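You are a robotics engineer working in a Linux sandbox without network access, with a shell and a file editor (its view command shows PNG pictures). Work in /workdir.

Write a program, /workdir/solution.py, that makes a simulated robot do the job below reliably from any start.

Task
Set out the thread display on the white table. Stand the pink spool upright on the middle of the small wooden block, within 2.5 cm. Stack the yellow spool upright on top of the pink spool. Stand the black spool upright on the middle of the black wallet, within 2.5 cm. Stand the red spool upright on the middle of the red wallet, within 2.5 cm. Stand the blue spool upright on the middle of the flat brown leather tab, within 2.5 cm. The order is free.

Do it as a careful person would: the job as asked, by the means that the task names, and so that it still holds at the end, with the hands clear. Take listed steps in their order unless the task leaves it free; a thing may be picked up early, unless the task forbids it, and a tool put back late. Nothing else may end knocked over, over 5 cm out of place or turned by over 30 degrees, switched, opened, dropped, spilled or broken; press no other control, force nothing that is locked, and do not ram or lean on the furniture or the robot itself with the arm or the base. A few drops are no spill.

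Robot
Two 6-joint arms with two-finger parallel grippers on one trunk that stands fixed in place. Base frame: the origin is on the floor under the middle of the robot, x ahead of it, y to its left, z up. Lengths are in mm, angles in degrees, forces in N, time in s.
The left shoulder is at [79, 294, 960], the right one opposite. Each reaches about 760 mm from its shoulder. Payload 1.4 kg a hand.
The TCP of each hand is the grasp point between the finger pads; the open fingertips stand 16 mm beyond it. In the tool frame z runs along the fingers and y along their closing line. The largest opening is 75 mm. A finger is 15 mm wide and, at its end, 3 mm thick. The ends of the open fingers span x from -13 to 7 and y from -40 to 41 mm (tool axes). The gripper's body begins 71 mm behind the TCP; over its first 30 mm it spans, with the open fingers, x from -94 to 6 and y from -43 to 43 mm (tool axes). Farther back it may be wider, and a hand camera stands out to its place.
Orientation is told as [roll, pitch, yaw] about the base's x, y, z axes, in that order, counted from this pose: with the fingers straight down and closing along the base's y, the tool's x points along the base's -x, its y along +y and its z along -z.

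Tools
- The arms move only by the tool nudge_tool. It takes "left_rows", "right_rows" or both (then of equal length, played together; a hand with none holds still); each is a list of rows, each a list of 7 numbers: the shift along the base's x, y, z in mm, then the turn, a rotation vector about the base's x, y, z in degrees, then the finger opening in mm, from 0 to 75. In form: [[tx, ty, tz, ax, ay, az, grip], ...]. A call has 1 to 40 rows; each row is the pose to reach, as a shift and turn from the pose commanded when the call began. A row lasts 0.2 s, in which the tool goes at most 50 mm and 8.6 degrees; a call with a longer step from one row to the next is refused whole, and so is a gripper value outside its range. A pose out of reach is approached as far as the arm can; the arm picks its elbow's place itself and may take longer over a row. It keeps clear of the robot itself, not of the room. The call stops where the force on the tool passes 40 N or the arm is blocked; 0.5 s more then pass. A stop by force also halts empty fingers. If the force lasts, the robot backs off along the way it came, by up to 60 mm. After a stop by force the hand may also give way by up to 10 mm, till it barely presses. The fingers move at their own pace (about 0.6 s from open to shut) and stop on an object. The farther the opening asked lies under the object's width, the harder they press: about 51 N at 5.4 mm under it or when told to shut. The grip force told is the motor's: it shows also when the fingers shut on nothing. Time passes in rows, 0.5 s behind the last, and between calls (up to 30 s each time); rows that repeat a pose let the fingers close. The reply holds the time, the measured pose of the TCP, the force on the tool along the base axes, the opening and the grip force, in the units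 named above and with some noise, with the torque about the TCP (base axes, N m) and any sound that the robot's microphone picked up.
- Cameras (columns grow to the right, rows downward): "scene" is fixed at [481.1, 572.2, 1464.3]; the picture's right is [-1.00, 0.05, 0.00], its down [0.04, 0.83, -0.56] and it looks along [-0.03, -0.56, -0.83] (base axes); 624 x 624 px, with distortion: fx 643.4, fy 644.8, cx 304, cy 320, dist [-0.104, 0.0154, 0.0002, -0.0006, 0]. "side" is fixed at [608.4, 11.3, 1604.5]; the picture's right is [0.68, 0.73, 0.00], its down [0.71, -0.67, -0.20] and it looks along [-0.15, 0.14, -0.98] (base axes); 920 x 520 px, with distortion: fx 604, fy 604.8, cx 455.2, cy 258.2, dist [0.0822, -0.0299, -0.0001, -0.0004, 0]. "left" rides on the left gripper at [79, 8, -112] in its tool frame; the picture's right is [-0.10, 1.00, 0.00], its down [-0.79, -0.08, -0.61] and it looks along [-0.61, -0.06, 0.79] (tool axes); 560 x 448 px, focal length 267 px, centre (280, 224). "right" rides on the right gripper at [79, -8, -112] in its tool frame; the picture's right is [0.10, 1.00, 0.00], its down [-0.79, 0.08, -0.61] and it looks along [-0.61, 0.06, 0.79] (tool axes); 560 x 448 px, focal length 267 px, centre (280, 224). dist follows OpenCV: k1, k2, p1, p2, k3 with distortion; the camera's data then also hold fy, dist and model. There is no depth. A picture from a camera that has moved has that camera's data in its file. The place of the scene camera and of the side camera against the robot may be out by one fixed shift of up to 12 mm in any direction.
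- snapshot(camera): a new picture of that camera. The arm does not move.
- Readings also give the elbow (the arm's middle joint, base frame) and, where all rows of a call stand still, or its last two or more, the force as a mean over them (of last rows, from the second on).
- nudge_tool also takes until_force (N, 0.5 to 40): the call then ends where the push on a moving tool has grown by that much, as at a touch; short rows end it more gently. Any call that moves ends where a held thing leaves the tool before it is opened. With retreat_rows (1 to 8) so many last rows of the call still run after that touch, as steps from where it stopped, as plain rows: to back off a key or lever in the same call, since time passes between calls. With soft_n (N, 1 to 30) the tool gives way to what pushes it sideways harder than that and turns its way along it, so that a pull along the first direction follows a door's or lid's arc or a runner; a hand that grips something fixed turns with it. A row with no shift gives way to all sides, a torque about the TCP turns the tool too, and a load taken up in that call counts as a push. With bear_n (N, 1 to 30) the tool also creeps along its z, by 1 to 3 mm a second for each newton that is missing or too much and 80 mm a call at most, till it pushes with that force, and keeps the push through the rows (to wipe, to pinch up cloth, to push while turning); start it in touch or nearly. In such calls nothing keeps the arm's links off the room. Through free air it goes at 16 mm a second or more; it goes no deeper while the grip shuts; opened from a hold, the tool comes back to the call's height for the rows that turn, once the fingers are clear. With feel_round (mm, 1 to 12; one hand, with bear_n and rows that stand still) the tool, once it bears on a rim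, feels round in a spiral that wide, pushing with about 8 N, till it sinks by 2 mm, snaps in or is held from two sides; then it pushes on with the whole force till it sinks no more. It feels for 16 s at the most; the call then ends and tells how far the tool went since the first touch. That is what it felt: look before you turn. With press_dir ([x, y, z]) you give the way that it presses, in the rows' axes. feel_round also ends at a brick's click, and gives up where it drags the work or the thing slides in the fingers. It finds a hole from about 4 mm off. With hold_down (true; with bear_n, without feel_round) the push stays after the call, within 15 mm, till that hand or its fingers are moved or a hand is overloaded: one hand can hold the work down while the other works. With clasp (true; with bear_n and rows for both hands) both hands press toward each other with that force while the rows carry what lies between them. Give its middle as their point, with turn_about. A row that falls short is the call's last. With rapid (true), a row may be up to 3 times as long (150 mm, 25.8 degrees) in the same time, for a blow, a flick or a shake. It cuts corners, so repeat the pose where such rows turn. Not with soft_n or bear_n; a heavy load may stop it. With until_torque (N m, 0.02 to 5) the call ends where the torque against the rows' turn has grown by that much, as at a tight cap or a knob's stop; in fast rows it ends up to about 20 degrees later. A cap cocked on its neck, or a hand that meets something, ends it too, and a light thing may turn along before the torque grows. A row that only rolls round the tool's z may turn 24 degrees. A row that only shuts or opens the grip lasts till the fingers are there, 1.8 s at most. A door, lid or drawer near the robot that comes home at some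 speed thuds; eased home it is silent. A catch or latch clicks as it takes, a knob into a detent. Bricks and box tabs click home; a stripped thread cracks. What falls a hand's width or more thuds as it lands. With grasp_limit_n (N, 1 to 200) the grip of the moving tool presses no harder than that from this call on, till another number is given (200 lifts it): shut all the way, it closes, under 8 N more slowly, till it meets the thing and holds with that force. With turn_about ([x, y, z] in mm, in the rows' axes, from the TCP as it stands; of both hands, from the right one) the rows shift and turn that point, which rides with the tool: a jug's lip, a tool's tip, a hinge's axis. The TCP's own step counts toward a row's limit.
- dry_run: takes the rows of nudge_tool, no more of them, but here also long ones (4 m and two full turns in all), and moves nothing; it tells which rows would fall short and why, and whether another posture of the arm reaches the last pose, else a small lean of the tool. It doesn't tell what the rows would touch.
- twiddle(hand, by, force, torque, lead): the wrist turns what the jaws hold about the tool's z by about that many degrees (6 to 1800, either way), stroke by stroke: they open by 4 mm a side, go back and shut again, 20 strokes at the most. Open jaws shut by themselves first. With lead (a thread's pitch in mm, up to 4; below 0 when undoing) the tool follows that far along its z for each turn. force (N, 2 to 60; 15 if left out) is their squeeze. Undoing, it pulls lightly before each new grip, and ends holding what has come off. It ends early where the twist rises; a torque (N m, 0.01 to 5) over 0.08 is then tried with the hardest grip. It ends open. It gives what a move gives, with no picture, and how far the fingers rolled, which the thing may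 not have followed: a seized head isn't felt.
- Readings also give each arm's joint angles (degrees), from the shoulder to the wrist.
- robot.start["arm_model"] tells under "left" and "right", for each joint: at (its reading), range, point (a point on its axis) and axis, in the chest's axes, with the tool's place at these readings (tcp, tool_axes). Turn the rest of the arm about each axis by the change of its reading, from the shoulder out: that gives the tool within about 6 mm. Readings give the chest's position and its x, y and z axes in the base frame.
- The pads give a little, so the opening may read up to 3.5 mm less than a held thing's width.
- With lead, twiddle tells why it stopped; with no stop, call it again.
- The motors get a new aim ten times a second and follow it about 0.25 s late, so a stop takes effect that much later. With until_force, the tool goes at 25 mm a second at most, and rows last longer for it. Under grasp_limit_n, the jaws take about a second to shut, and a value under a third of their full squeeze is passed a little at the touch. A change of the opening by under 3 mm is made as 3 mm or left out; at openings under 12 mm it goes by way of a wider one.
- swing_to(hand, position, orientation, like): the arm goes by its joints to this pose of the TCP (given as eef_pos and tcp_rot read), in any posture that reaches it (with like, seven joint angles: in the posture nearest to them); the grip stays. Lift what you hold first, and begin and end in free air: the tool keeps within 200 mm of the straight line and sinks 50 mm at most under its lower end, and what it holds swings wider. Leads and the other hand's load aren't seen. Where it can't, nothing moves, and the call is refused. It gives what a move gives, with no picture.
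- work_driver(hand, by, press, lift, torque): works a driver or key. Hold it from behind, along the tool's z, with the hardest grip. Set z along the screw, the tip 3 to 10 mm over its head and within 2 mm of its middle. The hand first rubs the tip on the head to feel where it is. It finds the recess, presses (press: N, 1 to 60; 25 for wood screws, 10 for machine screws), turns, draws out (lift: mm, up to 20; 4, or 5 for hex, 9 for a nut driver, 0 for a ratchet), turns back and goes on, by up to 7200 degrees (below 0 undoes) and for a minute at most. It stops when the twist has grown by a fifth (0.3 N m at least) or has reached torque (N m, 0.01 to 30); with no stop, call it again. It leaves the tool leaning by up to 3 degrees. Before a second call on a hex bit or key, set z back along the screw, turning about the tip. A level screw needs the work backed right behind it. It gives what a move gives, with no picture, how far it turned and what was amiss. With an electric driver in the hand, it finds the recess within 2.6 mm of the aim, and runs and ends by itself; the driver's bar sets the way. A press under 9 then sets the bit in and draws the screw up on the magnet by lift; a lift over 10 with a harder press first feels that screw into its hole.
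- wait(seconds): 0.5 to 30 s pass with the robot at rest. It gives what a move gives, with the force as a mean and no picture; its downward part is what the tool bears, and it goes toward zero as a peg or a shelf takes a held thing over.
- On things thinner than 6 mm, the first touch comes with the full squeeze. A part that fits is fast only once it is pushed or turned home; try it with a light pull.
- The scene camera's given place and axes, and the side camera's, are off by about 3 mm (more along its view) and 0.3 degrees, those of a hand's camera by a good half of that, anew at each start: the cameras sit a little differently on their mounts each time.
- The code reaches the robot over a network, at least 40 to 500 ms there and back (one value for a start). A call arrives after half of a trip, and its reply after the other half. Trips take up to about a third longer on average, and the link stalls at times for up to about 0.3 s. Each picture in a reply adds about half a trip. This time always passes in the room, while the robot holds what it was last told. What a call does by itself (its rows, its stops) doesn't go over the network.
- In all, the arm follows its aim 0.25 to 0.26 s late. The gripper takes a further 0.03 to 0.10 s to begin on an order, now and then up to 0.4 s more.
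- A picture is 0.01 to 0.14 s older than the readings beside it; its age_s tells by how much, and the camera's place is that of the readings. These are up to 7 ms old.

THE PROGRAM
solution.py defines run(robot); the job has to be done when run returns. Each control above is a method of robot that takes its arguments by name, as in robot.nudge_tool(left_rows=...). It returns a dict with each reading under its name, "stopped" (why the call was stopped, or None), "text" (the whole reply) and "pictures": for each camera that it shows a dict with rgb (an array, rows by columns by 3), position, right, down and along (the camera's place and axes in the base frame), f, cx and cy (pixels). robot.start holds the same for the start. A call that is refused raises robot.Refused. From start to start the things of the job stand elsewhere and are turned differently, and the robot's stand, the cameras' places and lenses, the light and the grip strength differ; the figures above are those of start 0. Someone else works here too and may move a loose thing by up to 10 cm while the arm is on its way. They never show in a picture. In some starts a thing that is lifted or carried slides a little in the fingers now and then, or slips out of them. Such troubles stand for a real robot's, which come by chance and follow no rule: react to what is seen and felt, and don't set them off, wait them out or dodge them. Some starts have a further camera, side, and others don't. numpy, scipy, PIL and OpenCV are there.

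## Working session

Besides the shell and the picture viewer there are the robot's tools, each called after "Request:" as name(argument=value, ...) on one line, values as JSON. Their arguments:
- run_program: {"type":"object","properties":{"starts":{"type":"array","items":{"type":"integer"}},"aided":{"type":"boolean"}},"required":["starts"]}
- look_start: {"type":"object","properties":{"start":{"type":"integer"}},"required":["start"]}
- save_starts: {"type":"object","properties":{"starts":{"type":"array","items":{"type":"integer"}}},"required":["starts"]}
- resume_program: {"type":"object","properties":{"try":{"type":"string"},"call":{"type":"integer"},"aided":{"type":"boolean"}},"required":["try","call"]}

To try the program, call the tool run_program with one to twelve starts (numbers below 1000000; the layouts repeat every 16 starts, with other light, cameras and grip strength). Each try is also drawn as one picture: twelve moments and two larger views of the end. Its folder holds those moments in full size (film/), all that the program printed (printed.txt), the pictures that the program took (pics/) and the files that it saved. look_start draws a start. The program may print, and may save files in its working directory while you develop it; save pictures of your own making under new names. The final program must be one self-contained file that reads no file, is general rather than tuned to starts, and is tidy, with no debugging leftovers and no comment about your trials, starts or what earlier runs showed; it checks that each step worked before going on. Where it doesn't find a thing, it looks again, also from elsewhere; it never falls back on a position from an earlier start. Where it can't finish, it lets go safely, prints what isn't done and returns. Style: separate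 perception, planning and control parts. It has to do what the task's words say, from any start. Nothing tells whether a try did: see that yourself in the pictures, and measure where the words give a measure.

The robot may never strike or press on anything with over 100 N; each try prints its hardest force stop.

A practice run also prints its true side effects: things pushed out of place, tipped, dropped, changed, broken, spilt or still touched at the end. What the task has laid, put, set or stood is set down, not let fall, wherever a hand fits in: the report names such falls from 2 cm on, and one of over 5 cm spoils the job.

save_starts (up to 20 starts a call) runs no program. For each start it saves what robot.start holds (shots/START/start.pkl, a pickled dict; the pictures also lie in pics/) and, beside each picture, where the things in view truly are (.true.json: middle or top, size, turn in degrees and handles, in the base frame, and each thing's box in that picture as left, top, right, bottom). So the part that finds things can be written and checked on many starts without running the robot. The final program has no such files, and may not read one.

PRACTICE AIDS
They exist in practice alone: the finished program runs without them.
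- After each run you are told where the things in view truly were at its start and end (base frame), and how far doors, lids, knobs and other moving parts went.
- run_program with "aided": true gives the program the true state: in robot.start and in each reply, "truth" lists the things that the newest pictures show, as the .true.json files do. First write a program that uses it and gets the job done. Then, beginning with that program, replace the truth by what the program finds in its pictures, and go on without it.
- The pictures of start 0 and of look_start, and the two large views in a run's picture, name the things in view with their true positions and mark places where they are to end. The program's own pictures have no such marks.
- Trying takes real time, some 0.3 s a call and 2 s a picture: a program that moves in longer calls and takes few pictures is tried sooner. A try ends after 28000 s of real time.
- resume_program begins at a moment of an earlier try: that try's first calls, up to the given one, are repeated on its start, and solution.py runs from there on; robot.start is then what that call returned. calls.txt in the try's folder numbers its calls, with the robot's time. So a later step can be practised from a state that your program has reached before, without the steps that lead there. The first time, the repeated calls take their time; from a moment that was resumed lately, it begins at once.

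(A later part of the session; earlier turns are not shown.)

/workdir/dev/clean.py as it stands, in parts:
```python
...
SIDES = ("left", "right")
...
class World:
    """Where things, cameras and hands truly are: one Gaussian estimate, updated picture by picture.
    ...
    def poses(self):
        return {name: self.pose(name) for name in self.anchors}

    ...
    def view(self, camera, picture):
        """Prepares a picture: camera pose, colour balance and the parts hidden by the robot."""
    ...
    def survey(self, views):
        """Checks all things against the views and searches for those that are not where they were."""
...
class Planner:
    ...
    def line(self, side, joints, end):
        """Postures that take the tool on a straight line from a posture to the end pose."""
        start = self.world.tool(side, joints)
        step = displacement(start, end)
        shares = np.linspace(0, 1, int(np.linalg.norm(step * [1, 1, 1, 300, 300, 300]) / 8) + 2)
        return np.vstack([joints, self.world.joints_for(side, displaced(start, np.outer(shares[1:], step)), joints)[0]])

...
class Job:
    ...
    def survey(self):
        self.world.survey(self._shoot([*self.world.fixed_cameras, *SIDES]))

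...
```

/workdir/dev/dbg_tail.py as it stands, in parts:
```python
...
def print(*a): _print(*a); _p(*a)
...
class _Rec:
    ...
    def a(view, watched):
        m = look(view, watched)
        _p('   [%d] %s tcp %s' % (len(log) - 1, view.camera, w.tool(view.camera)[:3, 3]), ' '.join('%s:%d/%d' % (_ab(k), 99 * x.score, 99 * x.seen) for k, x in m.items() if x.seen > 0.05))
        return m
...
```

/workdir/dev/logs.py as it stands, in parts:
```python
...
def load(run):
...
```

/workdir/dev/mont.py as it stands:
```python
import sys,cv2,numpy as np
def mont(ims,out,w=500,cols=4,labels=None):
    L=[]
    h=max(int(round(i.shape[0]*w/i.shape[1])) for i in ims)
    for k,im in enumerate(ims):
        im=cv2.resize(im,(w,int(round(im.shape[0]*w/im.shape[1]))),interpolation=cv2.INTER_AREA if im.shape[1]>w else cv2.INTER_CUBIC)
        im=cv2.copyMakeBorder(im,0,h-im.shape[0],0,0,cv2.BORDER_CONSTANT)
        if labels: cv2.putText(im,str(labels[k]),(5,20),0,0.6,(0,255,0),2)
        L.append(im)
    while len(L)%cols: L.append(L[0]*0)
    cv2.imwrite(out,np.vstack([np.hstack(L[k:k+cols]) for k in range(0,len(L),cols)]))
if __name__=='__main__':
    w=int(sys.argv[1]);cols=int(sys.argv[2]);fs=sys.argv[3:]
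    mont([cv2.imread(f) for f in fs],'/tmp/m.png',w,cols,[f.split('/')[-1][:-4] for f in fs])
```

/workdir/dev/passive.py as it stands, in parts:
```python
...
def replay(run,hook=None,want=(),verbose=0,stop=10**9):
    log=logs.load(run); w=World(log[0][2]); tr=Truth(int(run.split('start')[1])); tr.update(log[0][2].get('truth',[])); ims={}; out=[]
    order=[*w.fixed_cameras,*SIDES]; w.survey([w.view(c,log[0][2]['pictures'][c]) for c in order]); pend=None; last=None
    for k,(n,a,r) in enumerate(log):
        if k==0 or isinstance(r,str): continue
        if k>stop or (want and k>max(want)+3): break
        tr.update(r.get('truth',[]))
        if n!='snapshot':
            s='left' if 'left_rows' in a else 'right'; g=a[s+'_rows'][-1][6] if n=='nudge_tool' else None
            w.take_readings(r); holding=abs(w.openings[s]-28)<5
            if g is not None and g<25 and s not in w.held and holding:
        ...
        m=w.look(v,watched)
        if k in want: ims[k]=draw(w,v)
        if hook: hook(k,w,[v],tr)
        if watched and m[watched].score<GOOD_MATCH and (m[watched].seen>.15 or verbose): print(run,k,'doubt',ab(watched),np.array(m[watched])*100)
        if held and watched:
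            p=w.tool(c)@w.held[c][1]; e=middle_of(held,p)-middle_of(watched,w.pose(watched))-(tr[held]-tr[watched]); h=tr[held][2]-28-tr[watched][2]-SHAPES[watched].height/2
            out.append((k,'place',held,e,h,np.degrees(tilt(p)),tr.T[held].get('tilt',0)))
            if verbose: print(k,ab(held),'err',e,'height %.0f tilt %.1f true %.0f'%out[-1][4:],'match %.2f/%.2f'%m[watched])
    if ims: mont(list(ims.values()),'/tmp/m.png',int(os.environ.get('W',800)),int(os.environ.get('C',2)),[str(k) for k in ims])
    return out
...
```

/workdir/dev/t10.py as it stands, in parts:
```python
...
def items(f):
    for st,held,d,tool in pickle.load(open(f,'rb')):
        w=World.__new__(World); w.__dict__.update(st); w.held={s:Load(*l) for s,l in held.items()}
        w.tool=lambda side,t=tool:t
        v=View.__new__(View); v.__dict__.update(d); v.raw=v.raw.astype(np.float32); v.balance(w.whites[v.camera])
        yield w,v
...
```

Request:
run_program(starts=[54,55,56,58,59,60], aided=true)

```text
start 54: the program ran to its end; ended at 329 s after 213 calls; force stops 0; side effects: spool tipped; picture: runs/018_start54/film.png
truly, at the start (base frame, mm): thread spool middle [430.0, 113.0, 678.0], turned -64.0 degrees; wooden riser block middle [550.0, 220.0, 695.0], turned -142.0 degrees; thread spool middle [420.0, 10.0, 678.0], turned 180.0 degrees; thread spool middle [541.0, 62.0, 678.0], turned 143.0 degrees; leather wallet middle [705.0, 97.0, 662.0], turned 82.0 degrees; thread spool middle [522.0, -70.0, 678.0], turned 133.0 degrees; leather wallet middle [670.0, -70.0, 662.0], turned -180.0 degrees; thread spool middle [420.0, -70.0, 678.0], turned 180.0 degrees; leather cuff tab middle [440.0, -150.0, 651.0], turned -180.0 degrees; trainer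 middle [592.0, 465.0, 1023.0], turned -52.0 degrees
truly, at the end (base frame, mm): thread spool middle [549.0, 217.0, 768.0], turned -53.0 degrees; wooden riser block middle [550.0, 220.0, 695.0], turned -142.0 degrees; thread spool middle [552.0, 217.0, 824.0], turned -158.0 degrees; thread spool middle [699.0, 98.0, 701.0], turned 109.0 degrees; leather wallet middle [705.0, 97.0, 662.0], turned 82.0 degrees; thread spool middle [678.0, -69.0, 701.0], turned 112.0 degrees; leather wallet middle [670.0, -70.0, 662.0], turned 180.0 degrees; thread spool middle [443.0, -151.0, 681.0], turned -176.0 degrees; leather cuff tab middle [440.0, -150.0, 651.0], turned 180.0 degrees; loafer middle [455.0, -360.0, 692.0], turned -48.0 degrees; trainer middle [596.0, 480.0, 1023.0], turned -48.0 degrees; slipper middle [615.0, -260.0, 690.0], turned -40.0 degrees
Taking the red spool with the right hand.
Setting the red spool on the red wallet.
Taking the black spool with the left hand.
Setback: test tip.
Taking the black spool with the left hand.
Setting the black spool on the black wallet.
Taking the blue spool with the left hand.
Setting the blue spool on the leather tab.
Taking the pink spool with the left hand.
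Setback: test tip.
Taking the pink spool with the left hand.
Setting the pink spool on the wooden block.
Setback: something is in the way of the left hand.
Setting the pink spool on the wooden block.
Taking the yellow spool with the left hand.
Setting the yellow spool on the pink spool.
All five spools stand in their places.
cpu 57 calls 214

start 55: the program ran to its end; ended at 429 s after 204 calls; force stops 0; side effects: spool tipped; red spool tipped; spool on the floor; spool was dropped, not set down; picture: runs/018_start55/film.png
truly, at the start (base frame, mm): thread spool middle [422.0, 110.0, 678.0], turned 155.0 degrees; wooden riser block middle [550.0, 220.0, 695.0], turned -142.0 degrees; thread spool middle [420.0, 41.0, 678.0], turned -39.0 degrees; thread spool middle [530.0, 58.0, 678.0], turned 102.0 degrees; leather wallet middle [670.0, 60.0, 662.0], turned 180.0 degrees; thread spool middle [511.0, -56.0, 678.0], turned -39.0 degrees; leather wallet middle [670.0, -70.0, 662.0], turned 180.0 degrees; thread spool middle [421.0, -53.0, 678.0], turned -119.0 degrees; leather cuff tab middle [440.0, -150.0, 651.0], turned 180.0 degrees; loafer middle [455.0, -360.0, 692.0], turned -48.0 degrees; trainer middle [592.0, 465.0, 1023.0], turned -52.0 degrees; slipper middle [615.0, -260.0, 690.0], turned -40.0 degrees
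truly, at the end (base frame, mm): thread spool middle [559.0, 219.0, 768.0], turned -160.0 degrees; wooden riser block middle [550.0, 220.0, 695.0], turned -142.0 degrees; thread spool middle [563.0, 216.0, 824.0], turned -11.0 degrees; thread spool middle [677.0, 59.0, 701.0], turned 67.0 degrees; leather wallet middle [670.0, 60.0, 662.0], turned 180.0 degrees; thread spool middle [579.0, -94.0, 664.0], turned 173.0 degrees; leather wallet middle [670.0, -70.0, 662.0], turned 180.0 degrees; leather cuff tab middle [440.0, -150.0, 651.0], turned 180.0 degrees; loafer middle [455.0, -360.0, 692.0], turned -48.0 degrees; trainer middle [592.0, 465.0, 1023.0], turned -52.0 degrees; slipper middle [615.0, -260.0, 690.0], turned -40.0 degrees
Taking the red spool with the right hand.
Setback: test tip.
Taking the black spool with the left hand.
Setting the black spool on the black wallet.
Taking the blue spool with the left hand.
Setback: test tip.
Taking the pink spool with the left hand.
Setting the pink spool on the wooden block.
Taking the yellow spool with the left hand.
Setting the yellow spool on the pink spool.
Not done: the red spool does not stand on the red wallet.
Not done: the blue spool does not stand on the leather tab.
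cpu 72 calls 205

start 56: the program ran to its end; ended at 441 s after 248 calls; force stops 0; side effects: red spool tipped; picture: runs/018_start56/film.png
truly, at the start (base frame, mm): thread spool middle [415.0, 69.0, 678.0], turned 178.0 degrees; wooden riser block middle [550.0, 170.0, 695.0], turned -142.0 degrees; thread spool middle [420.0, -40.0, 678.0], turned 180.0 degrees; thread spool middle [554.0, -12.0, 678.0], turned -145.0 degrees; leather wallet middle [694.0, 6.0, 662.0], turned 97.0 degrees; thread spool middle [539.0, -111.0, 678.0], turned 75.0 degrees; leather wallet middle [670.0, -120.0, 662.0], turned 180.0 degrees; thread spool middle [423.0, -128.0, 678.0], turned 53.0 degrees; leather cuff tab middle [440.0, -200.0, 651.0], turned 180.0 degrees; trainer middle [592.0, 415.0, 1023.0], turned -52.0 degrees
truly, at the end (base frame, mm): thread spool middle [557.0, 169.0, 768.0], turned -163.0 degrees; wooden riser block middle [550.0, 170.0, 695.0], turned -142.0 degrees; thread spool middle [560.0, 169.0, 824.0], turned -152.0 degrees; thread spool middle [692.0, 3.0, 701.0], turned 165.0 degrees; leather wallet middle [694.0, 6.0, 662.0], turned 97.0 degrees; thread spool middle [679.0, -121.0, 701.0], turned -159.0 degrees; leather wallet middle [671.0, -120.0, 662.0], turned 179.0 degrees; thread spool middle [444.0, -202.0, 681.0], turned -14.0 degrees; leather cuff tab middle [441.0, -201.0, 651.0], turned 180.0 degrees; loafer middle [455.0, -410.0, 692.0], turned -48.0 degrees; trainer middle [592.0, 415.0, 1023.0], turned -52.0 degrees; slipper middle [615.0, -310.0, 690.0], turned -40.0 degrees
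Taking the red spool with the right hand.
Setback: test tip.
Taking the black spool with the right hand.
Setting the black spool on the black wallet.
Taking the blue spool with the left hand.
Setback: test tip.
Taking the pink spool with the left hand.
Setting the pink spool on the wooden block.
Taking the yellow spool with the left hand.
Setback: the yellow spool is not where it was.
Taking the yellow spool with the left hand.
Setting the yellow spool on the pink spool.
Taking the blue spool with the right hand.
Setting the blue spool on the leather tab.
Taking the red spool with the right hand.
Setting the red spool on the table.
Taking the red spool with the right hand.
Setting the red spool on the red wallet.
All five spools stand in their places.
cpu 84 calls 249

start 58: the program ran to its end; ended at 441 s after 265 calls; force stops 0; side effects: spool tipped; red spool tipped; picture: runs/018_start58/film.png
truly, at the start (base frame, mm): thread spool middle [420.0, 84.0, 678.0], turned -72.0 degrees; wooden riser block middle [550.0, 170.0, 695.0], turned -142.0 degrees; thread spool middle [440.0, 1.0, 678.0], turned 89.0 degrees; thread spool middle [531.0, 17.0, 678.0], turned 47.0 degrees; leather wallet middle [682.0, 19.0, 662.0], turned 8.0 degrees; thread spool middle [533.0, -119.0, 678.0], turned -77.0 degrees; leather wallet middle [670.0, -120.0, 662.0], turned 180.0 degrees; thread spool middle [427.0, -115.0, 678.0], turned -118.0 degrees; leather cuff tab middle [440.0, -200.0, 651.0], turned 180.0 degrees; loafer middle [455.0, -410.0, 692.0], turned -48.0 degrees; slipper middle [615.0, -310.0, 690.0], turned -40.0 degrees
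truly, at the end (base frame, mm): thread spool middle [552.0, 167.0, 768.0], turned -5.0 degrees; wooden riser block middle [550.0, 170.0, 695.0], turned -142.0 degrees; thread spool middle [551.0, 169.0, 824.0], turned 121.0 degrees; thread spool middle [680.0, 19.0, 701.0], turned -9.0 degrees; leather wallet middle [682.0, 19.0, 662.0], turned 8.0 degrees; thread spool middle [678.0, -118.0, 701.0], turned 111.0 degrees; leather wallet middle [670.0, -120.0, 662.0], turned 180.0 degrees; thread spool middle [442.0, -202.0, 681.0], turned -132.0 degrees; leather cuff tab middle [440.0, -200.0, 651.0], turned 180.0 degrees; loafer middle [455.0, -410.0, 692.0], turned -48.0 degrees; slipper middle [623.0, -320.0, 690.0], turned -39.0 degrees; trainer middle [592.0, 415.0, 1023.0], turned -52.0 degrees
Taking the red spool with the right hand.
Setback: the red spool is not where it was.
Taking the red spool with the right hand.
Setback: test tip.
Taking the black spool with the right hand.
Setting the black spool on the black wallet.
Taking the blue spool with the left hand.
Setting the blue spool on the leather tab.
Taking the pink spool with the left hand.
Setback: test tip.
Taking the pink spool with the left hand.
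Setting the pink spool on the wooden block.
Taking the yellow spool with the left hand.
Setting the yellow spool on the pink spool.
Taking the red spool with the right hand.
Setback: something is in the way of the right hand.
Taking the red spool with the right hand.
Setting the red spool on the table.
Taking the red spool with the right hand.
Setting the red spool on the red wallet.
All five spools stand in their places.
cpu 82 calls 266

start 59: the program ran to its end; ended at 385 s after 243 calls; force stops 0; side effects: red spool tipped; picture: runs/018_start59/film.png
truly, at the start (base frame, mm): thread spool middle [394.0, 139.0, 678.0], turned -67.0 degrees; wooden riser block middle [550.0, 220.0, 695.0], turned -142.0 degrees; thread spool middle [413.0, 34.0, 678.0], turned -179.0 degrees; thread spool middle [520.0, 68.0, 678.0], turned 171.0 degrees; leather wallet middle [652.0, 76.0, 662.0], turned 180.0 degrees; thread spool middle [486.0, -44.0, 678.0], turned 35.0 degrees; leather wallet middle [670.0, -70.0, 662.0], turned 180.0 degrees; thread spool middle [405.0, -60.0, 678.0], turned 152.0 degrees; leather cuff tab middle [440.0, -150.0, 651.0], turned 180.0 degrees; loafer middle [455.0, -360.0, 692.0], turned -48.0 degrees; trainer middle [592.0, 465.0, 1023.0], turned -52.0 degrees
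truly, at the end (base frame, mm): thread spool middle [561.0, 220.0, 768.0], turned -8.0 degrees; wooden riser block middle [550.0, 220.0, 695.0], turned -142.0 degrees; thread spool middle [563.0, 220.0, 824.0], turned -153.0 degrees; thread spool middle [653.0, 77.0, 701.0], turned 170.0 degrees; leather wallet middle [652.0, 76.0, 662.0], turned 180.0 degrees; thread spool middle [675.0, -71.0, 701.0], turned -63.0 degrees; leather wallet middle [670.0, -70.0, 662.0], turned 180.0 degrees; thread spool middle [444.0, -151.0, 681.0], turned 133.0 degrees; leather cuff tab middle [440.0, -150.0, 651.0], turned 180.0 degrees; loafer middle [455.0, -360.0, 692.0], turned -48.0 degrees; trainer middle [592.0, 465.0, 1023.0], turned -52.0 degrees; slipper middle [615.0, -260.0, 690.0], turned -40.0 degrees
Taking the red spool with the right hand.
Setback: the red spool is not where it was.
Taking the red spool with the right hand.
Setback: test tip.
Taking the black spool with the left hand.
Setting the black spool on the black wallet.
Taking the blue spool with the left hand.
Setting the blue spool on the leather tab.
Taking the pink spool with the left hand.
Setback: test tip.
Taking the pink spool with the left hand.
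Setting the pink spool on the wooden block.
Taking the yellow spool with the left hand.
Setting the yellow spool on the pink spool.
Taking the red spool with the left hand.
Setting the red spool on the table.
Taking the red spool with the right hand.
Setting the red spool on the red wallet.
All five spools stand in their places.
cpu 75 calls 244

start 60: the program ran to its end; ended at 560 s after 283 calls; force stops 2, the hardest at 40 N; side effects: spool tipped; spool tipped; picture: runs/018_start60/film.png
truly, at the start (base frame, mm): thread spool middle [432.0, 77.0, 678.0], turned 78.0 degrees; wooden riser block middle [550.0, 170.0, 695.0], turned -142.0 degrees; thread spool middle [425.0, -16.0, 678.0], turned -10.0 degrees; thread spool middle [558.0, 3.0, 678.0], turned -179.0 degrees; leather wallet middle [670.0, 10.0, 662.0], turned 180.0 degrees; thread spool middle [530.0, -117.0, 678.0], turned -39.0 degrees; leather wallet middle [670.0, -120.0, 662.0], turned 180.0 degrees; thread spool middle [430.0, -140.0, 678.0], turned 23.0 degrees; leather cuff tab middle [409.0, -203.0, 651.0], turned -116.0 degrees; trainer middle [592.0, 415.0, 1023.0], turned -52.0 degrees; loafer middle [455.0, -410.0, 692.0], turned -48.0 degrees
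truly, at the end (base frame, mm): thread spool middle [716.0, 172.0, 664.0], turned 45.0 degrees; wooden riser block middle [576.0, 150.0, 695.0], turned -135.0 degrees; thread spool middle [470.0, -41.0, 678.0], turned 162.0 degrees; thread spool middle [677.0, 8.0, 701.0], turned 179.0 degrees; leather wallet middle [670.0, 10.0, 662.0], turned 180.0 degrees; thread spool middle [673.0, -123.0, 701.0], turned -54.0 degrees; leather wallet middle [670.0, -120.0, 662.0], turned 180.0 degrees; thread spool middle [413.0, -205.0, 681.0], turned -90.0 degrees; leather cuff tab middle [409.0, -203.0, 651.0], turned -116.0 degrees; loafer middle [455.0, -410.0, 692.0], turned -48.0 degrees; trainer middle [581.0, 464.0, 1023.0], turned -44.0 degrees; slipper middle [615.0, -310.0, 690.0], turned -40.0 degrees
Taking the red spool with the right hand.
Setting the red spool on the red wallet.
Taking the black spool with the left hand.
Setting the black spool on the black wallet.
Taking the blue spool with the right hand.
Setback: test tip.
Taking the blue spool with the right hand.
Setting the blue spool on the leather tab.
Taking the pink spool with the left hand.
Setting the pink spool on the wooden block.
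Taking the yellow spool with the left hand.
Setback: test tip.
Taking the yellow spool with the left hand.
Setting the yellow spool on the pink spool.
Setback: something is in the way of the left hand.
Setting the yellow spool on the pink spool.
Setback: something is in the way of the left hand.
Setting the yellow spool on the pink spool.
Setback: something is in the way of the left hand.
Setting the yellow spool on the pink spool.
Setback: something is in the way of the left hand.
Setting the yellow spool on the table.
Setback: something is in the way of the left hand.
Setting the yellow spool on the table.
Setback: something is in the way of the left hand.
Setting the yellow spool on the table.
Setback: the left hand was stopped: stopped in row 14 (left hand): the force on the tool passed its limit at 40 N (the readings are from after the stop); the commanded pose is now the measured one.
Setting the yellow spool on the table.
Setback: the left hand was stopped: stopped in row 19 (left hand): the force on the tool passed its limit at 40 N (the readings are from after the stop); the commanded pose is now the measured one.
Setting the yellow spool on the table.
Setback: something is in the way of the left hand.
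Setting the yellow spool on the table.
Setback: something is in the way of the left hand.
Setting the yellow spool on the table.
Setback: something is in the way of the left hand.
Setting the yellow spool on the table.
Setback: something is in the way of the left hand.
Setting the yellow spool on the table.
Not done: the pink spool does not stand on the wooden block.
Not done: the yellow spool does not stand on the pink spool.
cpu 94 calls 284
```

```bash
cd /workdir/dev; export OMP_NUM_THREADS=1; grep -n -B8 -m1 'in the way' ../runs/018_start60/trace.txt | cut -c1-140; python3 - <<'EOF'
from passive import *
log=logs.load('018_start60'); w=World(log[0][2]); P=log[0][2]['pictures']; print(list(P))
views=[w.view(c,P[c]) for c in [*w.fixed_cameras,*SIDES]]; w.survey(views)
g=np.clip(w.clutter.gaps*4,0,255).astype(np.uint8); g=cv2.cvtColor(cv2.resize(g[::-1,::-1],None,fx=3,fy=3,interpolation=0),cv2.COLOR_GRAY2BGR)
px=lambda x,y:(int((520-y)/4*3),int((920-x)/4*3))
for x in range(300,901,100): cv2.line(g,px(x,520),px(x,-520),(0,160,0),1); cv2.putText(g,str(x),px(x,510),0,.4,(0,0,255))
for y in range(-500,501,100): cv2.line(g,px(280,y),px(920,y),(0,160,0),1); cv2.putText(g,str(y),px(290,y),0,.4,(0,0,255))
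for n,p in w.poses().items(): cv2.circle(g,px(*p[:2,3]),6,(255,0,0),-1)
ims=[g]+[v.raw[...,::-1].astype(np.uint8) for v in views[:-2]]
k=[k for k,(n,a,r) in enumerate(log) if a.get('camera')=='scene'][-10]; ims.append(log[k][2]['pictures']['scene']['rgb'][...,::-1])
mont(ims,'/tmp/m.png',780,2,['map','a','b',str(k)][:len(ims)])
EOF
```

```text
117-      homed 3 calls, miss [-1.7  1.9  1.1] [ 0.1  0.1 -0. ] elbow 50
118-   [175] left tcp [444.5  17.4  23.1] woob:76/69 blaw:86/97 blas:80/97 pins:9/83 yels:95/99
119-      homed 2 calls, miss [-0.3  1.4 -1.4] [ 0.2  0.  -0. ] elbow 51
120-      load None [-0.5  0.   0.3] [0.  1.1 0. ] width 28.6
121-   [179] left tcp [441.   21.5  27.6] woob:86/27 blaw:88/96 blas:86/95 pins:12/85
122-Setting the yellow spool on the pink spool.
123-      load None [0. 0. 0.] [ 0.  0. -0.] width 28.6
124-   [182] left tcp [555.9 165.3 239.7] woob:76/34 redw:94/82 blaw:95/79 reds:88/53 blas:94/99 pins:97/99
125:Setback: something is in the way of the left hand.
['scene', 'right', 'left', 'side']
```

View /tmp/m.png

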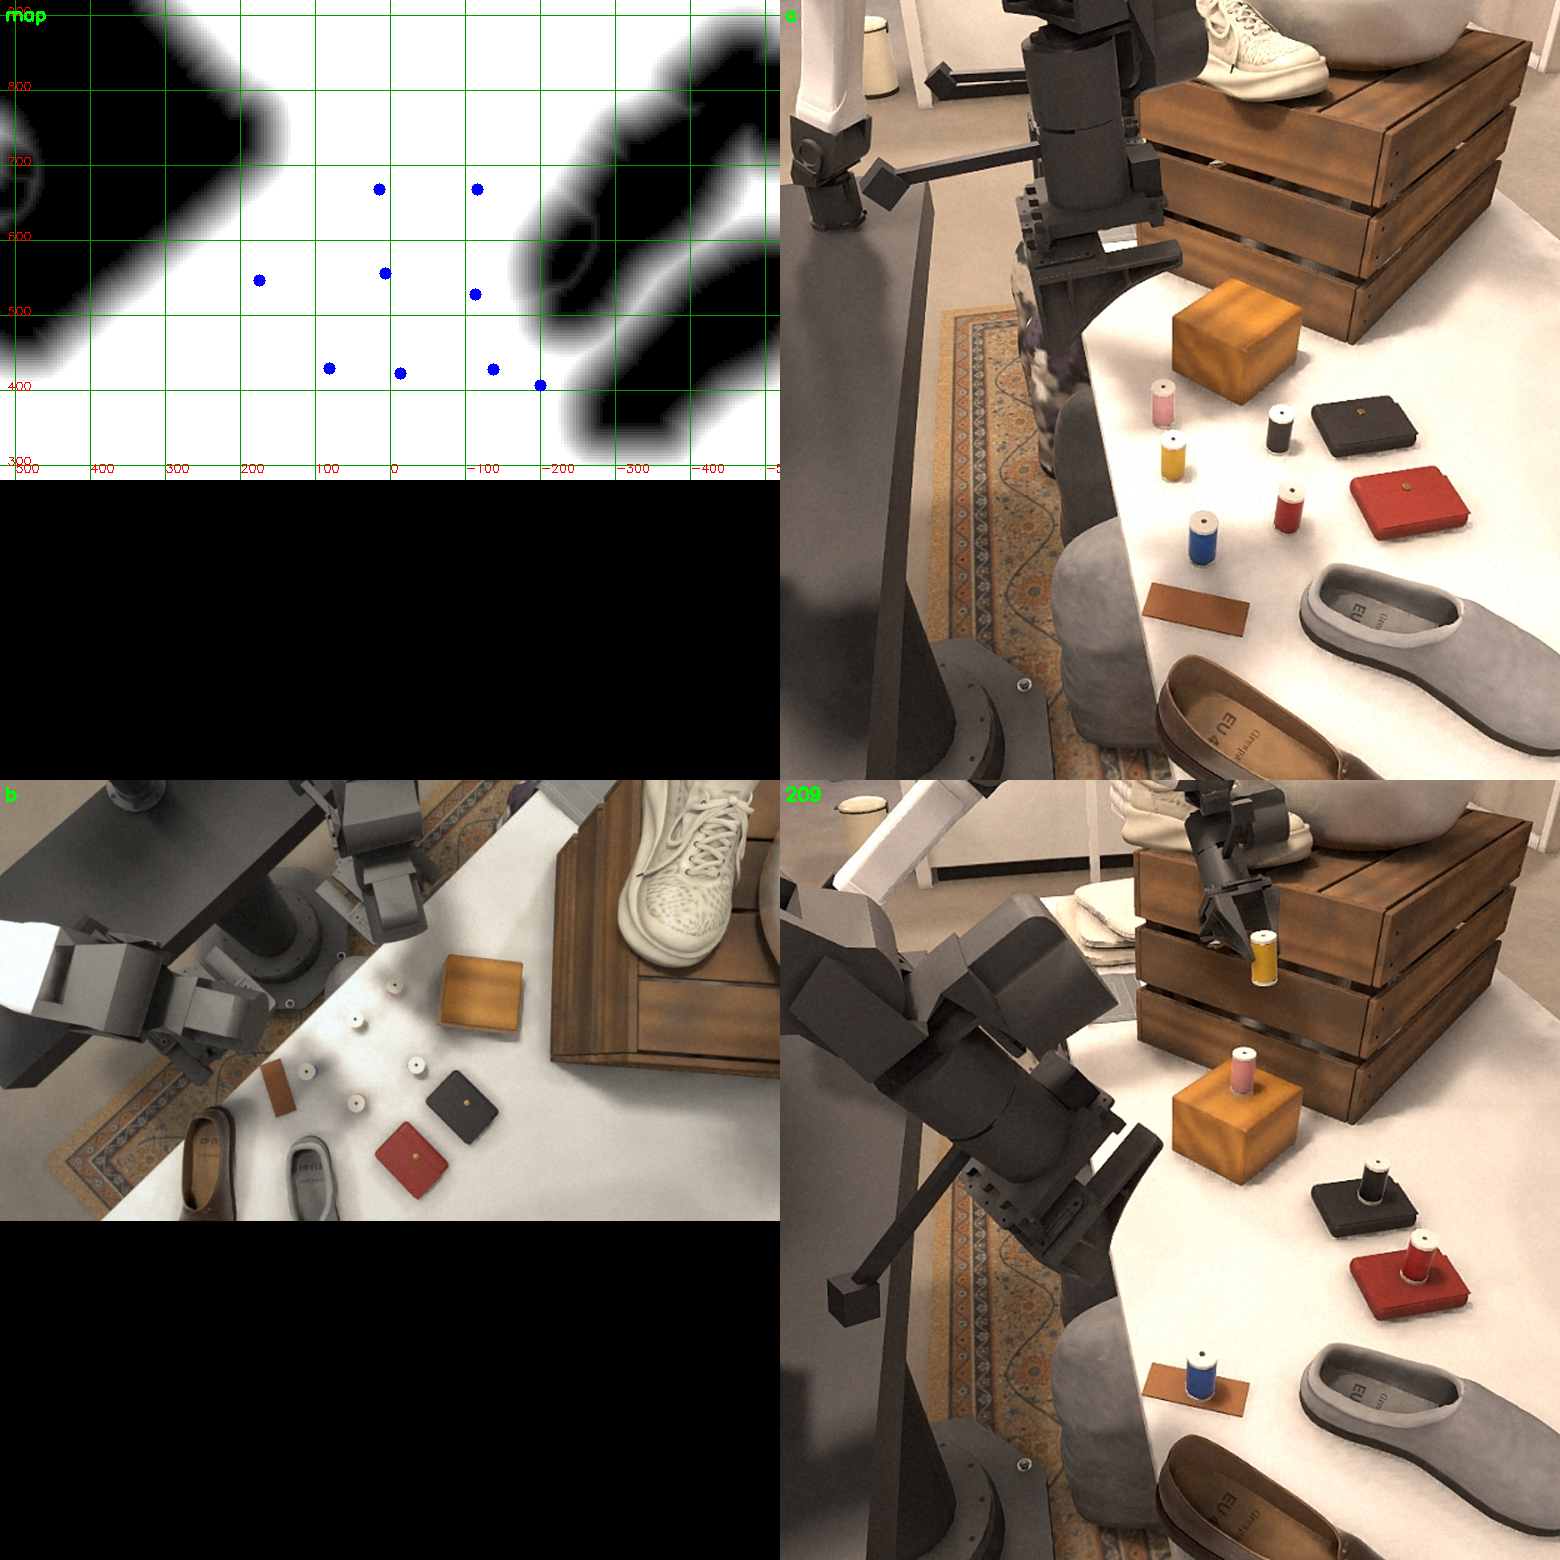

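```bash
cd /workdir/dev && ls && wc -l p*.py && cat build.sh && cat p3_plan.py
```

```text
an1.py
an2.py
an3.py
bench.py
build.sh
calls.py
clean.py
col.py
col2.py
crop.py
data.py
dbg_tail.py
ed.py
kin.py
logs.py
mkbench.py
mont.py
old
p1_base.py
p2_old.py
p2_perc.py
p3_plan.py
p4_ctrl.py
passive.py
pic.py
proto.py
replay.py
rp.py
t1.py
t10.py
t11.py
t12.py
t2.py
t3.py
t4.py
t5.py
t6.py
t6old.py
t7.py
t8.py
t9.py
track.py
truecam.py
   242 p1_base.py
   634 p2_old.py
   725 p2_perc.py
   266 p3_plan.py
   314 p4_ctrl.py
    87 passive.py
     8 pic.py
   160 proto.py
  2436 total
#!/bin/bash
cd /workdir/dev
cat p1_base.py p2_perc.py p3_plan.py p4_ctrl.py > /workdir/dev/clean.py
if [ "$1" = dbg ]; then cat clean.py dbg_tail.py > /workdir/solution.py; echo "$2" >> /workdir/solution.py; else cp clean.py /workdir/solution.py; fi
python3 -m py_compile /workdir/solution.py


# ==================================================================================================
# Planning
# ==================================================================================================

OPEN = 60.0
POOR_PLAN, NO_PLAN = 8.0, 60.0

# The tool is to be at pose(name) @ on_spool.
Pick = namedtuple("Pick", "cost name side on_spool")
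# The spool is to be at pose(base) @ on_base; the table is the base None.
Place = namedtuple("Place", "cost base on_base")


def tool_axes(pitch, yaw):
    return about(2, yaw) @ about(1, -pitch) @ FINGERS_DOWN


def lookout_pose(side, x, y, z, pitch, yaw):
    """The pose that these numbers, with angles in degrees, give the left hand; the right one mirrors it."""
    way = 1 if side == "left" else -1
    return make_pose([x, way * y, z], tool_axes(pitch * DEGREE, way * yaw * DEGREE))


def lying_grasp(pitch):
    """The tool's pose on a lying spool, high enough to keep the fingertips off the table."""
    return make_pose([-7 * np.sign(pitch), 0, np.interp(pitch / DEGREE, [-70, -44], [32, 44])], tool_axes(pitch, 0))


def lattice(box, spacing):
    """Points spread over the surface of a body given by its eight corners."""
    points = box.reshape(2, 2, 2, 3)
    for axis in range(3):
        first, last = np.take(points, [0], axis), np.take(points, [-1], axis)
        count = int(np.linalg.norm(last - first, axis=-1).max() / spacing) + 2
        shares = np.linspace(0, 1, count).reshape([-1 if k == axis else 1 for k in range(4)])
        points = first + shares * (last - first)
    surface = np.ones(points.shape[:3], bool)
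    surface[1:-1, 1:-1, 1:-1] = False
    return points[surface]


def hand_points(side, opening):
    return np.vstack([lattice(part, 17) for part in hand_parts(side, opening)])


def pressure(values, free_at, full_at):
    """A cost that grows from 0 to 1 between the two values."""
    return ramp(values, free_at, full_at) ** 2


class Planner:
    """Chooses moves, grasps and routes for the world as it is believed to be.

    A grasp is told by its pitch: how far the fingers point ahead of straight down when the spool is
    upright. A lying spool that cannot be stood up from where it is gets laid in a better place first.
    """

    PITCHES = np.radians([14, 22, 30, 38, 45, 50, 54, 57, 60, 63])
    PITCHES_IF_LYING = np.radians([50, 54, 58, -40, -44, -70, -82])
    YAWS = np.radians(np.arange(-120, 121, 8))
    LOOKOUTS = [(300, 250, 260, 34, -30), (290, 130, 260, 30, -10), (280, 380, 260, 30, -45)]
    CLOSER_LOOKOUTS = [(400, 150, 300, 14, -5), (400, 330, 300, 20, -55)]

    def __init__(self, world):
        self.world, self.fallen, self.tries = world, set(), {name: [] for name in GOALS}

    # ---- what is left to do

    def is_in_place(self, name, pose):
        """Whether the spool, at this pose, is over the middle of its goal."""
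        goal = GOALS[name]
        offset = pose[:3, 3] - top_of(goal, self.world.pose(goal))
        return np.linalg.norm(offset[:2]) < (STACK_RADIUS if goal in GOALS else GOAL_RADIUS) and abs(offset[2]) < 8

    def is_done(self, name):
        """Whether the spool stands on its goal; one that fell there has yet to be set down."""
        return (name in self.world.anchors and name not in self.fallen and self.destination(name) is not None
                and not is_lying(self.world.pose(name)) and self.is_in_place(name, self.world.pose(name)))

    def undone(self):
        return [name for name in GOALS if not self.is_done(name)]

    def destination(self, name):
        """The thing that the spool can go onto now, or None if it has to wait on the table."""
        goal = GOALS[name]
        return goal if goal in self.world.anchors and (goal not in GOALS or self.is_done(goal)) else None

    def _bears_another(self, name):
        top = top_of(name, self.world.pose(name))
        return any(other != name and np.linalg.norm(pose[:3, 3] - top) < 20 and pose[2, 3] > Spool.height / 2 + 15
                   for other, pose in self.world.poses().items() if other in GOALS)

    def next_pick(self):
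        """The first easy move to a goal, else the best one, else a move to the table that helps on."""
        free = sorted((name for name in self.undone() if name in self.world.anchors and not self._bears_another(name)),
                      key=lambda name: len(self.tries[name]) // 2)
        picks = []
        for name in free:
            if self.destination(name):
                picks.append(self.pick(name, self.destination(name)))
                if picks[-1].cost < POOR_PLAN:
                    return picks[-1]
        if not any(pick.cost < NO_PLAN for pick in picks):
            picks = [self.pick(name, None) for name in free if self.destination(name)
                     or self.world.pose(name)[2, 3] > Spool.height / 2 or is_lying(self.world.pose(name))]
        return min((pick for pick in picks if pick.cost < NO_PLAN), default=None,
                   key=lambda pick: pick.cost + POOR_PLAN * len(self.tries[pick.name]))

    def note_try(self, pick):
        """Remembers a grasp, so that a further try at the same spot differs from it."""
        self.tries[pick.name].append(self.world.pose(pick.name) @ pick.on_spool)

    def _repeats(self, name, tools):
        return sum(np.linalg.norm(displacement(tools, tried) * [1, 1, 1, 80, 80, 80], axis=-1) < 25
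                   for tried in self.tries[name])

    # ---- grasps and places

    def pick(self, name, base):
        """The best way to take a spool so that it can then be stood on the base."""
        pose, best = self.world.pose(name), Pick(np.inf, name, None, None)
        for side in SIDES:
            for pitch in self.PITCHES_IF_LYING if is_lying(pose) else self.PITCHES:
                frames, grasp = self._grasps(side, pose, pitch)
                costs = (self._cost(side, frames @ grasp, name) + pressure(abs(pitch - 0.6), 0, 0.6)
                         + 4 * self._repeats(name, frames @ grasp))
                if costs.min() < min(best.cost, NO_PLAN):
                    cost = costs.min() + self.place(side, name, np.linalg.inv(grasp), base).cost
                    if cost < best.cost:
                        best = Pick(cost, name, side, np.linalg.inv(pose) @ frames[costs.argmin()] @ grasp)
        return best

    def _grasps(self, side, pose, pitch):
        """The frames that fit the spool as it rests, and the tool's pose in any of them."""
        if is_lying(pose):
            ends = np.array([pose, pose @ Spool.END_FOR_END])
            axes, away = unit(ends[:, :3, 2] * [1, 1, 0]), np.tile(-np.sign(pitch) * UP, (2, 1))
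            return make_pose(ends[:, :3, 3], np.stack([away, np.cross(axes, away), axes], -1)), lying_grasp(pitch)
        frames = make_pose(pose[:3, 3], about(2, self.world.chains[side].bearing(pose[:3, 3]) + self.YAWS[5:-5]))
        return frames, make_pose([-1.5, 0, np.interp(pitch / DEGREE, [40, 63], [38, 45])], tool_axes(pitch, 0))

    def place(self, side, name, in_hand, base):
        """The best way to stand a spool, held like that, on the base."""
        if np.arcsin(-in_hand[0, 2]) < -58 * DEGREE:
            return Place(np.inf, base, None) if base else self._lay(side, name, in_hand)
        chain = self.world.chains[side]
        spots, costs = self._spots_on(base, chain) if base else self._free_spots(name)
        heading = np.arctan2(-in_hand[1, 0], in_hand[1, 1])
        leans = np.radians([0, 4, 8] if base and base not in GOALS else [0])
        yaws = chain.bearing(spots)[:, None, None] + self.YAWS[:, None]
        axes = about(2, yaws.ravel()).reshape(*yaws.shape, 3, 3) @ about(1, -leans) @ about(2, -heading)
        poses = make_pose(spots[:, None, None] + np.outer(Spool.radius * np.sin(leans), UP), axes)
        costs = np.broadcast_to(costs[:, None, None] + (leans / (3 * DEGREE)) ** 2, poses.shape[:3]).ravel()
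        poses = poses.reshape(-1, 4, 4)
        costs = costs + self._cost(side, poses @ np.linalg.inv(in_hand), name)
        frame = self.world.pose(base) if base else np.eye(4)
        return Place(costs.min(), base, np.linalg.inv(frame) @ poses[costs.argmin()])

    def _lay(self, side, name, in_hand):
        """The best way to lay a spool on a free spot, ready for a grasp that stands it up."""
        spots, costs = self._free_spots(name)
        yaws = self.world.chains[side].bearing(spots)[:, None] + self.YAWS[8:-8]
        poses = make_pose(np.repeat(spots, yaws.shape[1], 0), about(2, yaws.ravel())) @ Spool.LYING
        costs = (np.repeat(costs, yaws.shape[1]) + self._cost(side, poses @ np.linalg.inv(in_hand), name)
                 + self._cost(side, poses @ lying_grasp(-40 * DEGREE), name) + POOR_PLAN)
        return Place(costs.min(), None, poses[costs.argmin()])

    def _spots_on(self, base, chain):
        """The middle of the base's top, and spots a little nearer to the arm, with their costs."""
        top = top_of(base, self.world.pose(base))
        short = np.array([0.0] if base in GOALS or SHAPES[base].size.min() < 10 else [0, 5, 9, 13, 17])
        return top - np.outer(short, about(2, chain.bearing(top))[:, 0]), (short / 8) ** 3

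    def _free_spots(self, name):
        """Spots on the table with the most room round them, with their costs."""
        spots = GRID[::6, ::6].reshape(-1, 3)
        spots = spots[spots[:, 0] > self.world.clutter.front_edge + 40]
        room = np.minimum(self.world.room(spots + UP, [name]), self.world.clutter.distance(spots))
        middle = np.mean([pose[:2, 3] for pose in self.world.poses().values()], axis=0)
        costs = (30 * pressure(room, 60, 20) + 2 * pressure(spots[:, 0], 500, 700)
                 + np.linalg.norm(spots[:, :2] - middle, axis=1) / 150)
        best = np.argsort(costs)[:16]
        return spots[best], costs[best]

    # ---- reach and room

    def _forearm(self, side, joints):
        links = self.world.links(side, joints)
        return links[:, 2:] + np.linspace(0, 1, 8)[:, None] * (links[:, 1:2] - links[:, 2:])

    def _spine(self, side, joints):
        """Points along the forearm and through the hand to its camera."""
        hand = place_points(self.world.tool(side, joints), np.array([[-30, 0, -140], [0, 0, -50], [80, 0, -120]]))
        return np.hstack([self._forearm(side, joints), hand])

    def _room_between_arms(self, side, joints):
        other = self._spine(OTHER[side], self.world.joints[OTHER[side]][None])
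        return np.linalg.norm(self._spine(side, joints)[:, :, None] - other, axis=-1).min((1, 2))

    def meets_other_arm(self, side, route):
        return self._room_between_arms(side, np.vstack(route)).min() < 170

    def _cost(self, side, tools, name):
        """How hard each tool pose is to reach, and how near things come to the hand and its camera's view."""
        world, chain = self.world, self.world.chains[side]
        joints, short = world.joints_for(side, tools)
        costs, reached = np.full(len(tools), np.inf), short < 0.5
        joints, tools = joints[reached], tools[reached]
        hand = place_points(tools, hand_points(side, OPEN))
        sight = place_points(tools, np.outer(np.linspace(0.2, 1, 9), world.mounts[side][:3, 3]))
        room = np.minimum(world.room(hand, [name]).min(-1), world.room(self._forearm(side, joints), [name]).min(-1) - 35)
        slack = np.minimum(joints - chain.low, chain.high - joints)[:, [0, 1, 3, 4, 5]].min(-1)
        costs[reached] = (12 * pressure(joints[:, 2], 50 * DEGREE, chain.low[2]) + 4 * pressure(slack, 10 * DEGREE, 0)
                          + ((joints[:, 3] / 1.2) ** 2 + (joints[:, 5] / 1.6) ** 2)
                          + 8 * pressure(room, 24, 4) + NO_PLAN * ramp(room, 5, 0)
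                          + 4 * pressure(hand[..., 2].min(-1), 22, 4) + NO_PLAN * ramp(hand[..., 2].min(-1), 4, 0)
                          + 8 * pressure(world.room(sight, [name]).min(-1), 20, 0)
                          + 22 * pressure(world.clutter.distance(hand).min(-1), 20, 0)
                          + 4 * pressure(self._room_between_arms(side, joints), 200, 100))
        return costs

    # ---- routes

    def lookout(self, side, variant=0):
        """A pose from which the hand's camera sees the table; variant 0 keeps out of the fixed cameras' way."""
        if variant:
            return lookout_pose(side, *self.CLOSER_LOOKOUTS[-variant])
        return min((lookout_pose(side, *lookout) for lookout in self.LOOKOUTS),
                   key=lambda pose: self._things_hidden(side, pose))

    def route_aside(self, side):
        return self.route(side, lookout_pose(side, *self.LOOKOUTS[-1]))

    def _things_hidden(self, side, tool):
        world = self.world
        links = np.vstack([world.links(side, world.joints_for(side, tool, world.chains[side].zero)[0]), tool[:3, 3]])
        arm = np.linspace(links[:-1], links[1:], 10).reshape(-1, 1, 3)
        return sum(np.linalg.norm(arm - np.linspace(eye, middle_of(name, pose), 40), axis=-1).min() < 75
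                   for eye in world.fixed_cameras.values() for name, pose in world.poses().items())

    def line(self, side, joints, end):
        """Postures that take the tool on a straight line from a posture to the end pose."""
        start = self.world.tool(side, joints)
        step = displacement(start, end)
        shares = np.linspace(0, 1, int(np.linalg.norm(step * [1, 1, 1, 300, 300, 300]) / 8) + 2)
        return np.vstack([joints, self.world.joints_for(side, displaced(start, np.outer(shares[1:], step)), joints)[0]])

    def route(self, side, end):
        """Legs of postures to the end: straight up, across just high enough to clear everything, and down."""
        world, joints = self.world, self.world.joints[side]
        points = hand_points(side, world.openings[side])
        if side in world.held:
            points = np.vstack([points, place_points(world.held[side].in_hand, SHAPES[world.held[side].name].hull)])
        for level in np.arange(60, 340, 10):
            over_start, over_end = (raised(pose, max(0, level - pose[2, 3])) for pose in (world.tool(side), end))
            up = self.line(side, joints, over_start)
            down = self.line(side, world.joints_for(side, end, world.chains[side].zero)[0], over_end)[::-1]
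            across = np.linspace(up[-1], down[0], 30)
            swept = place_points(world.tool(side, across), points)
            if (swept[..., 2].min() > Spool.height + 12 and world.room(swept, []).min() > 22
                    and world.room(self._forearm(side, across), []).min() > 45
                    and world.clutter.distance(swept).min() > 10):
                break
        return [up, across, down]
```

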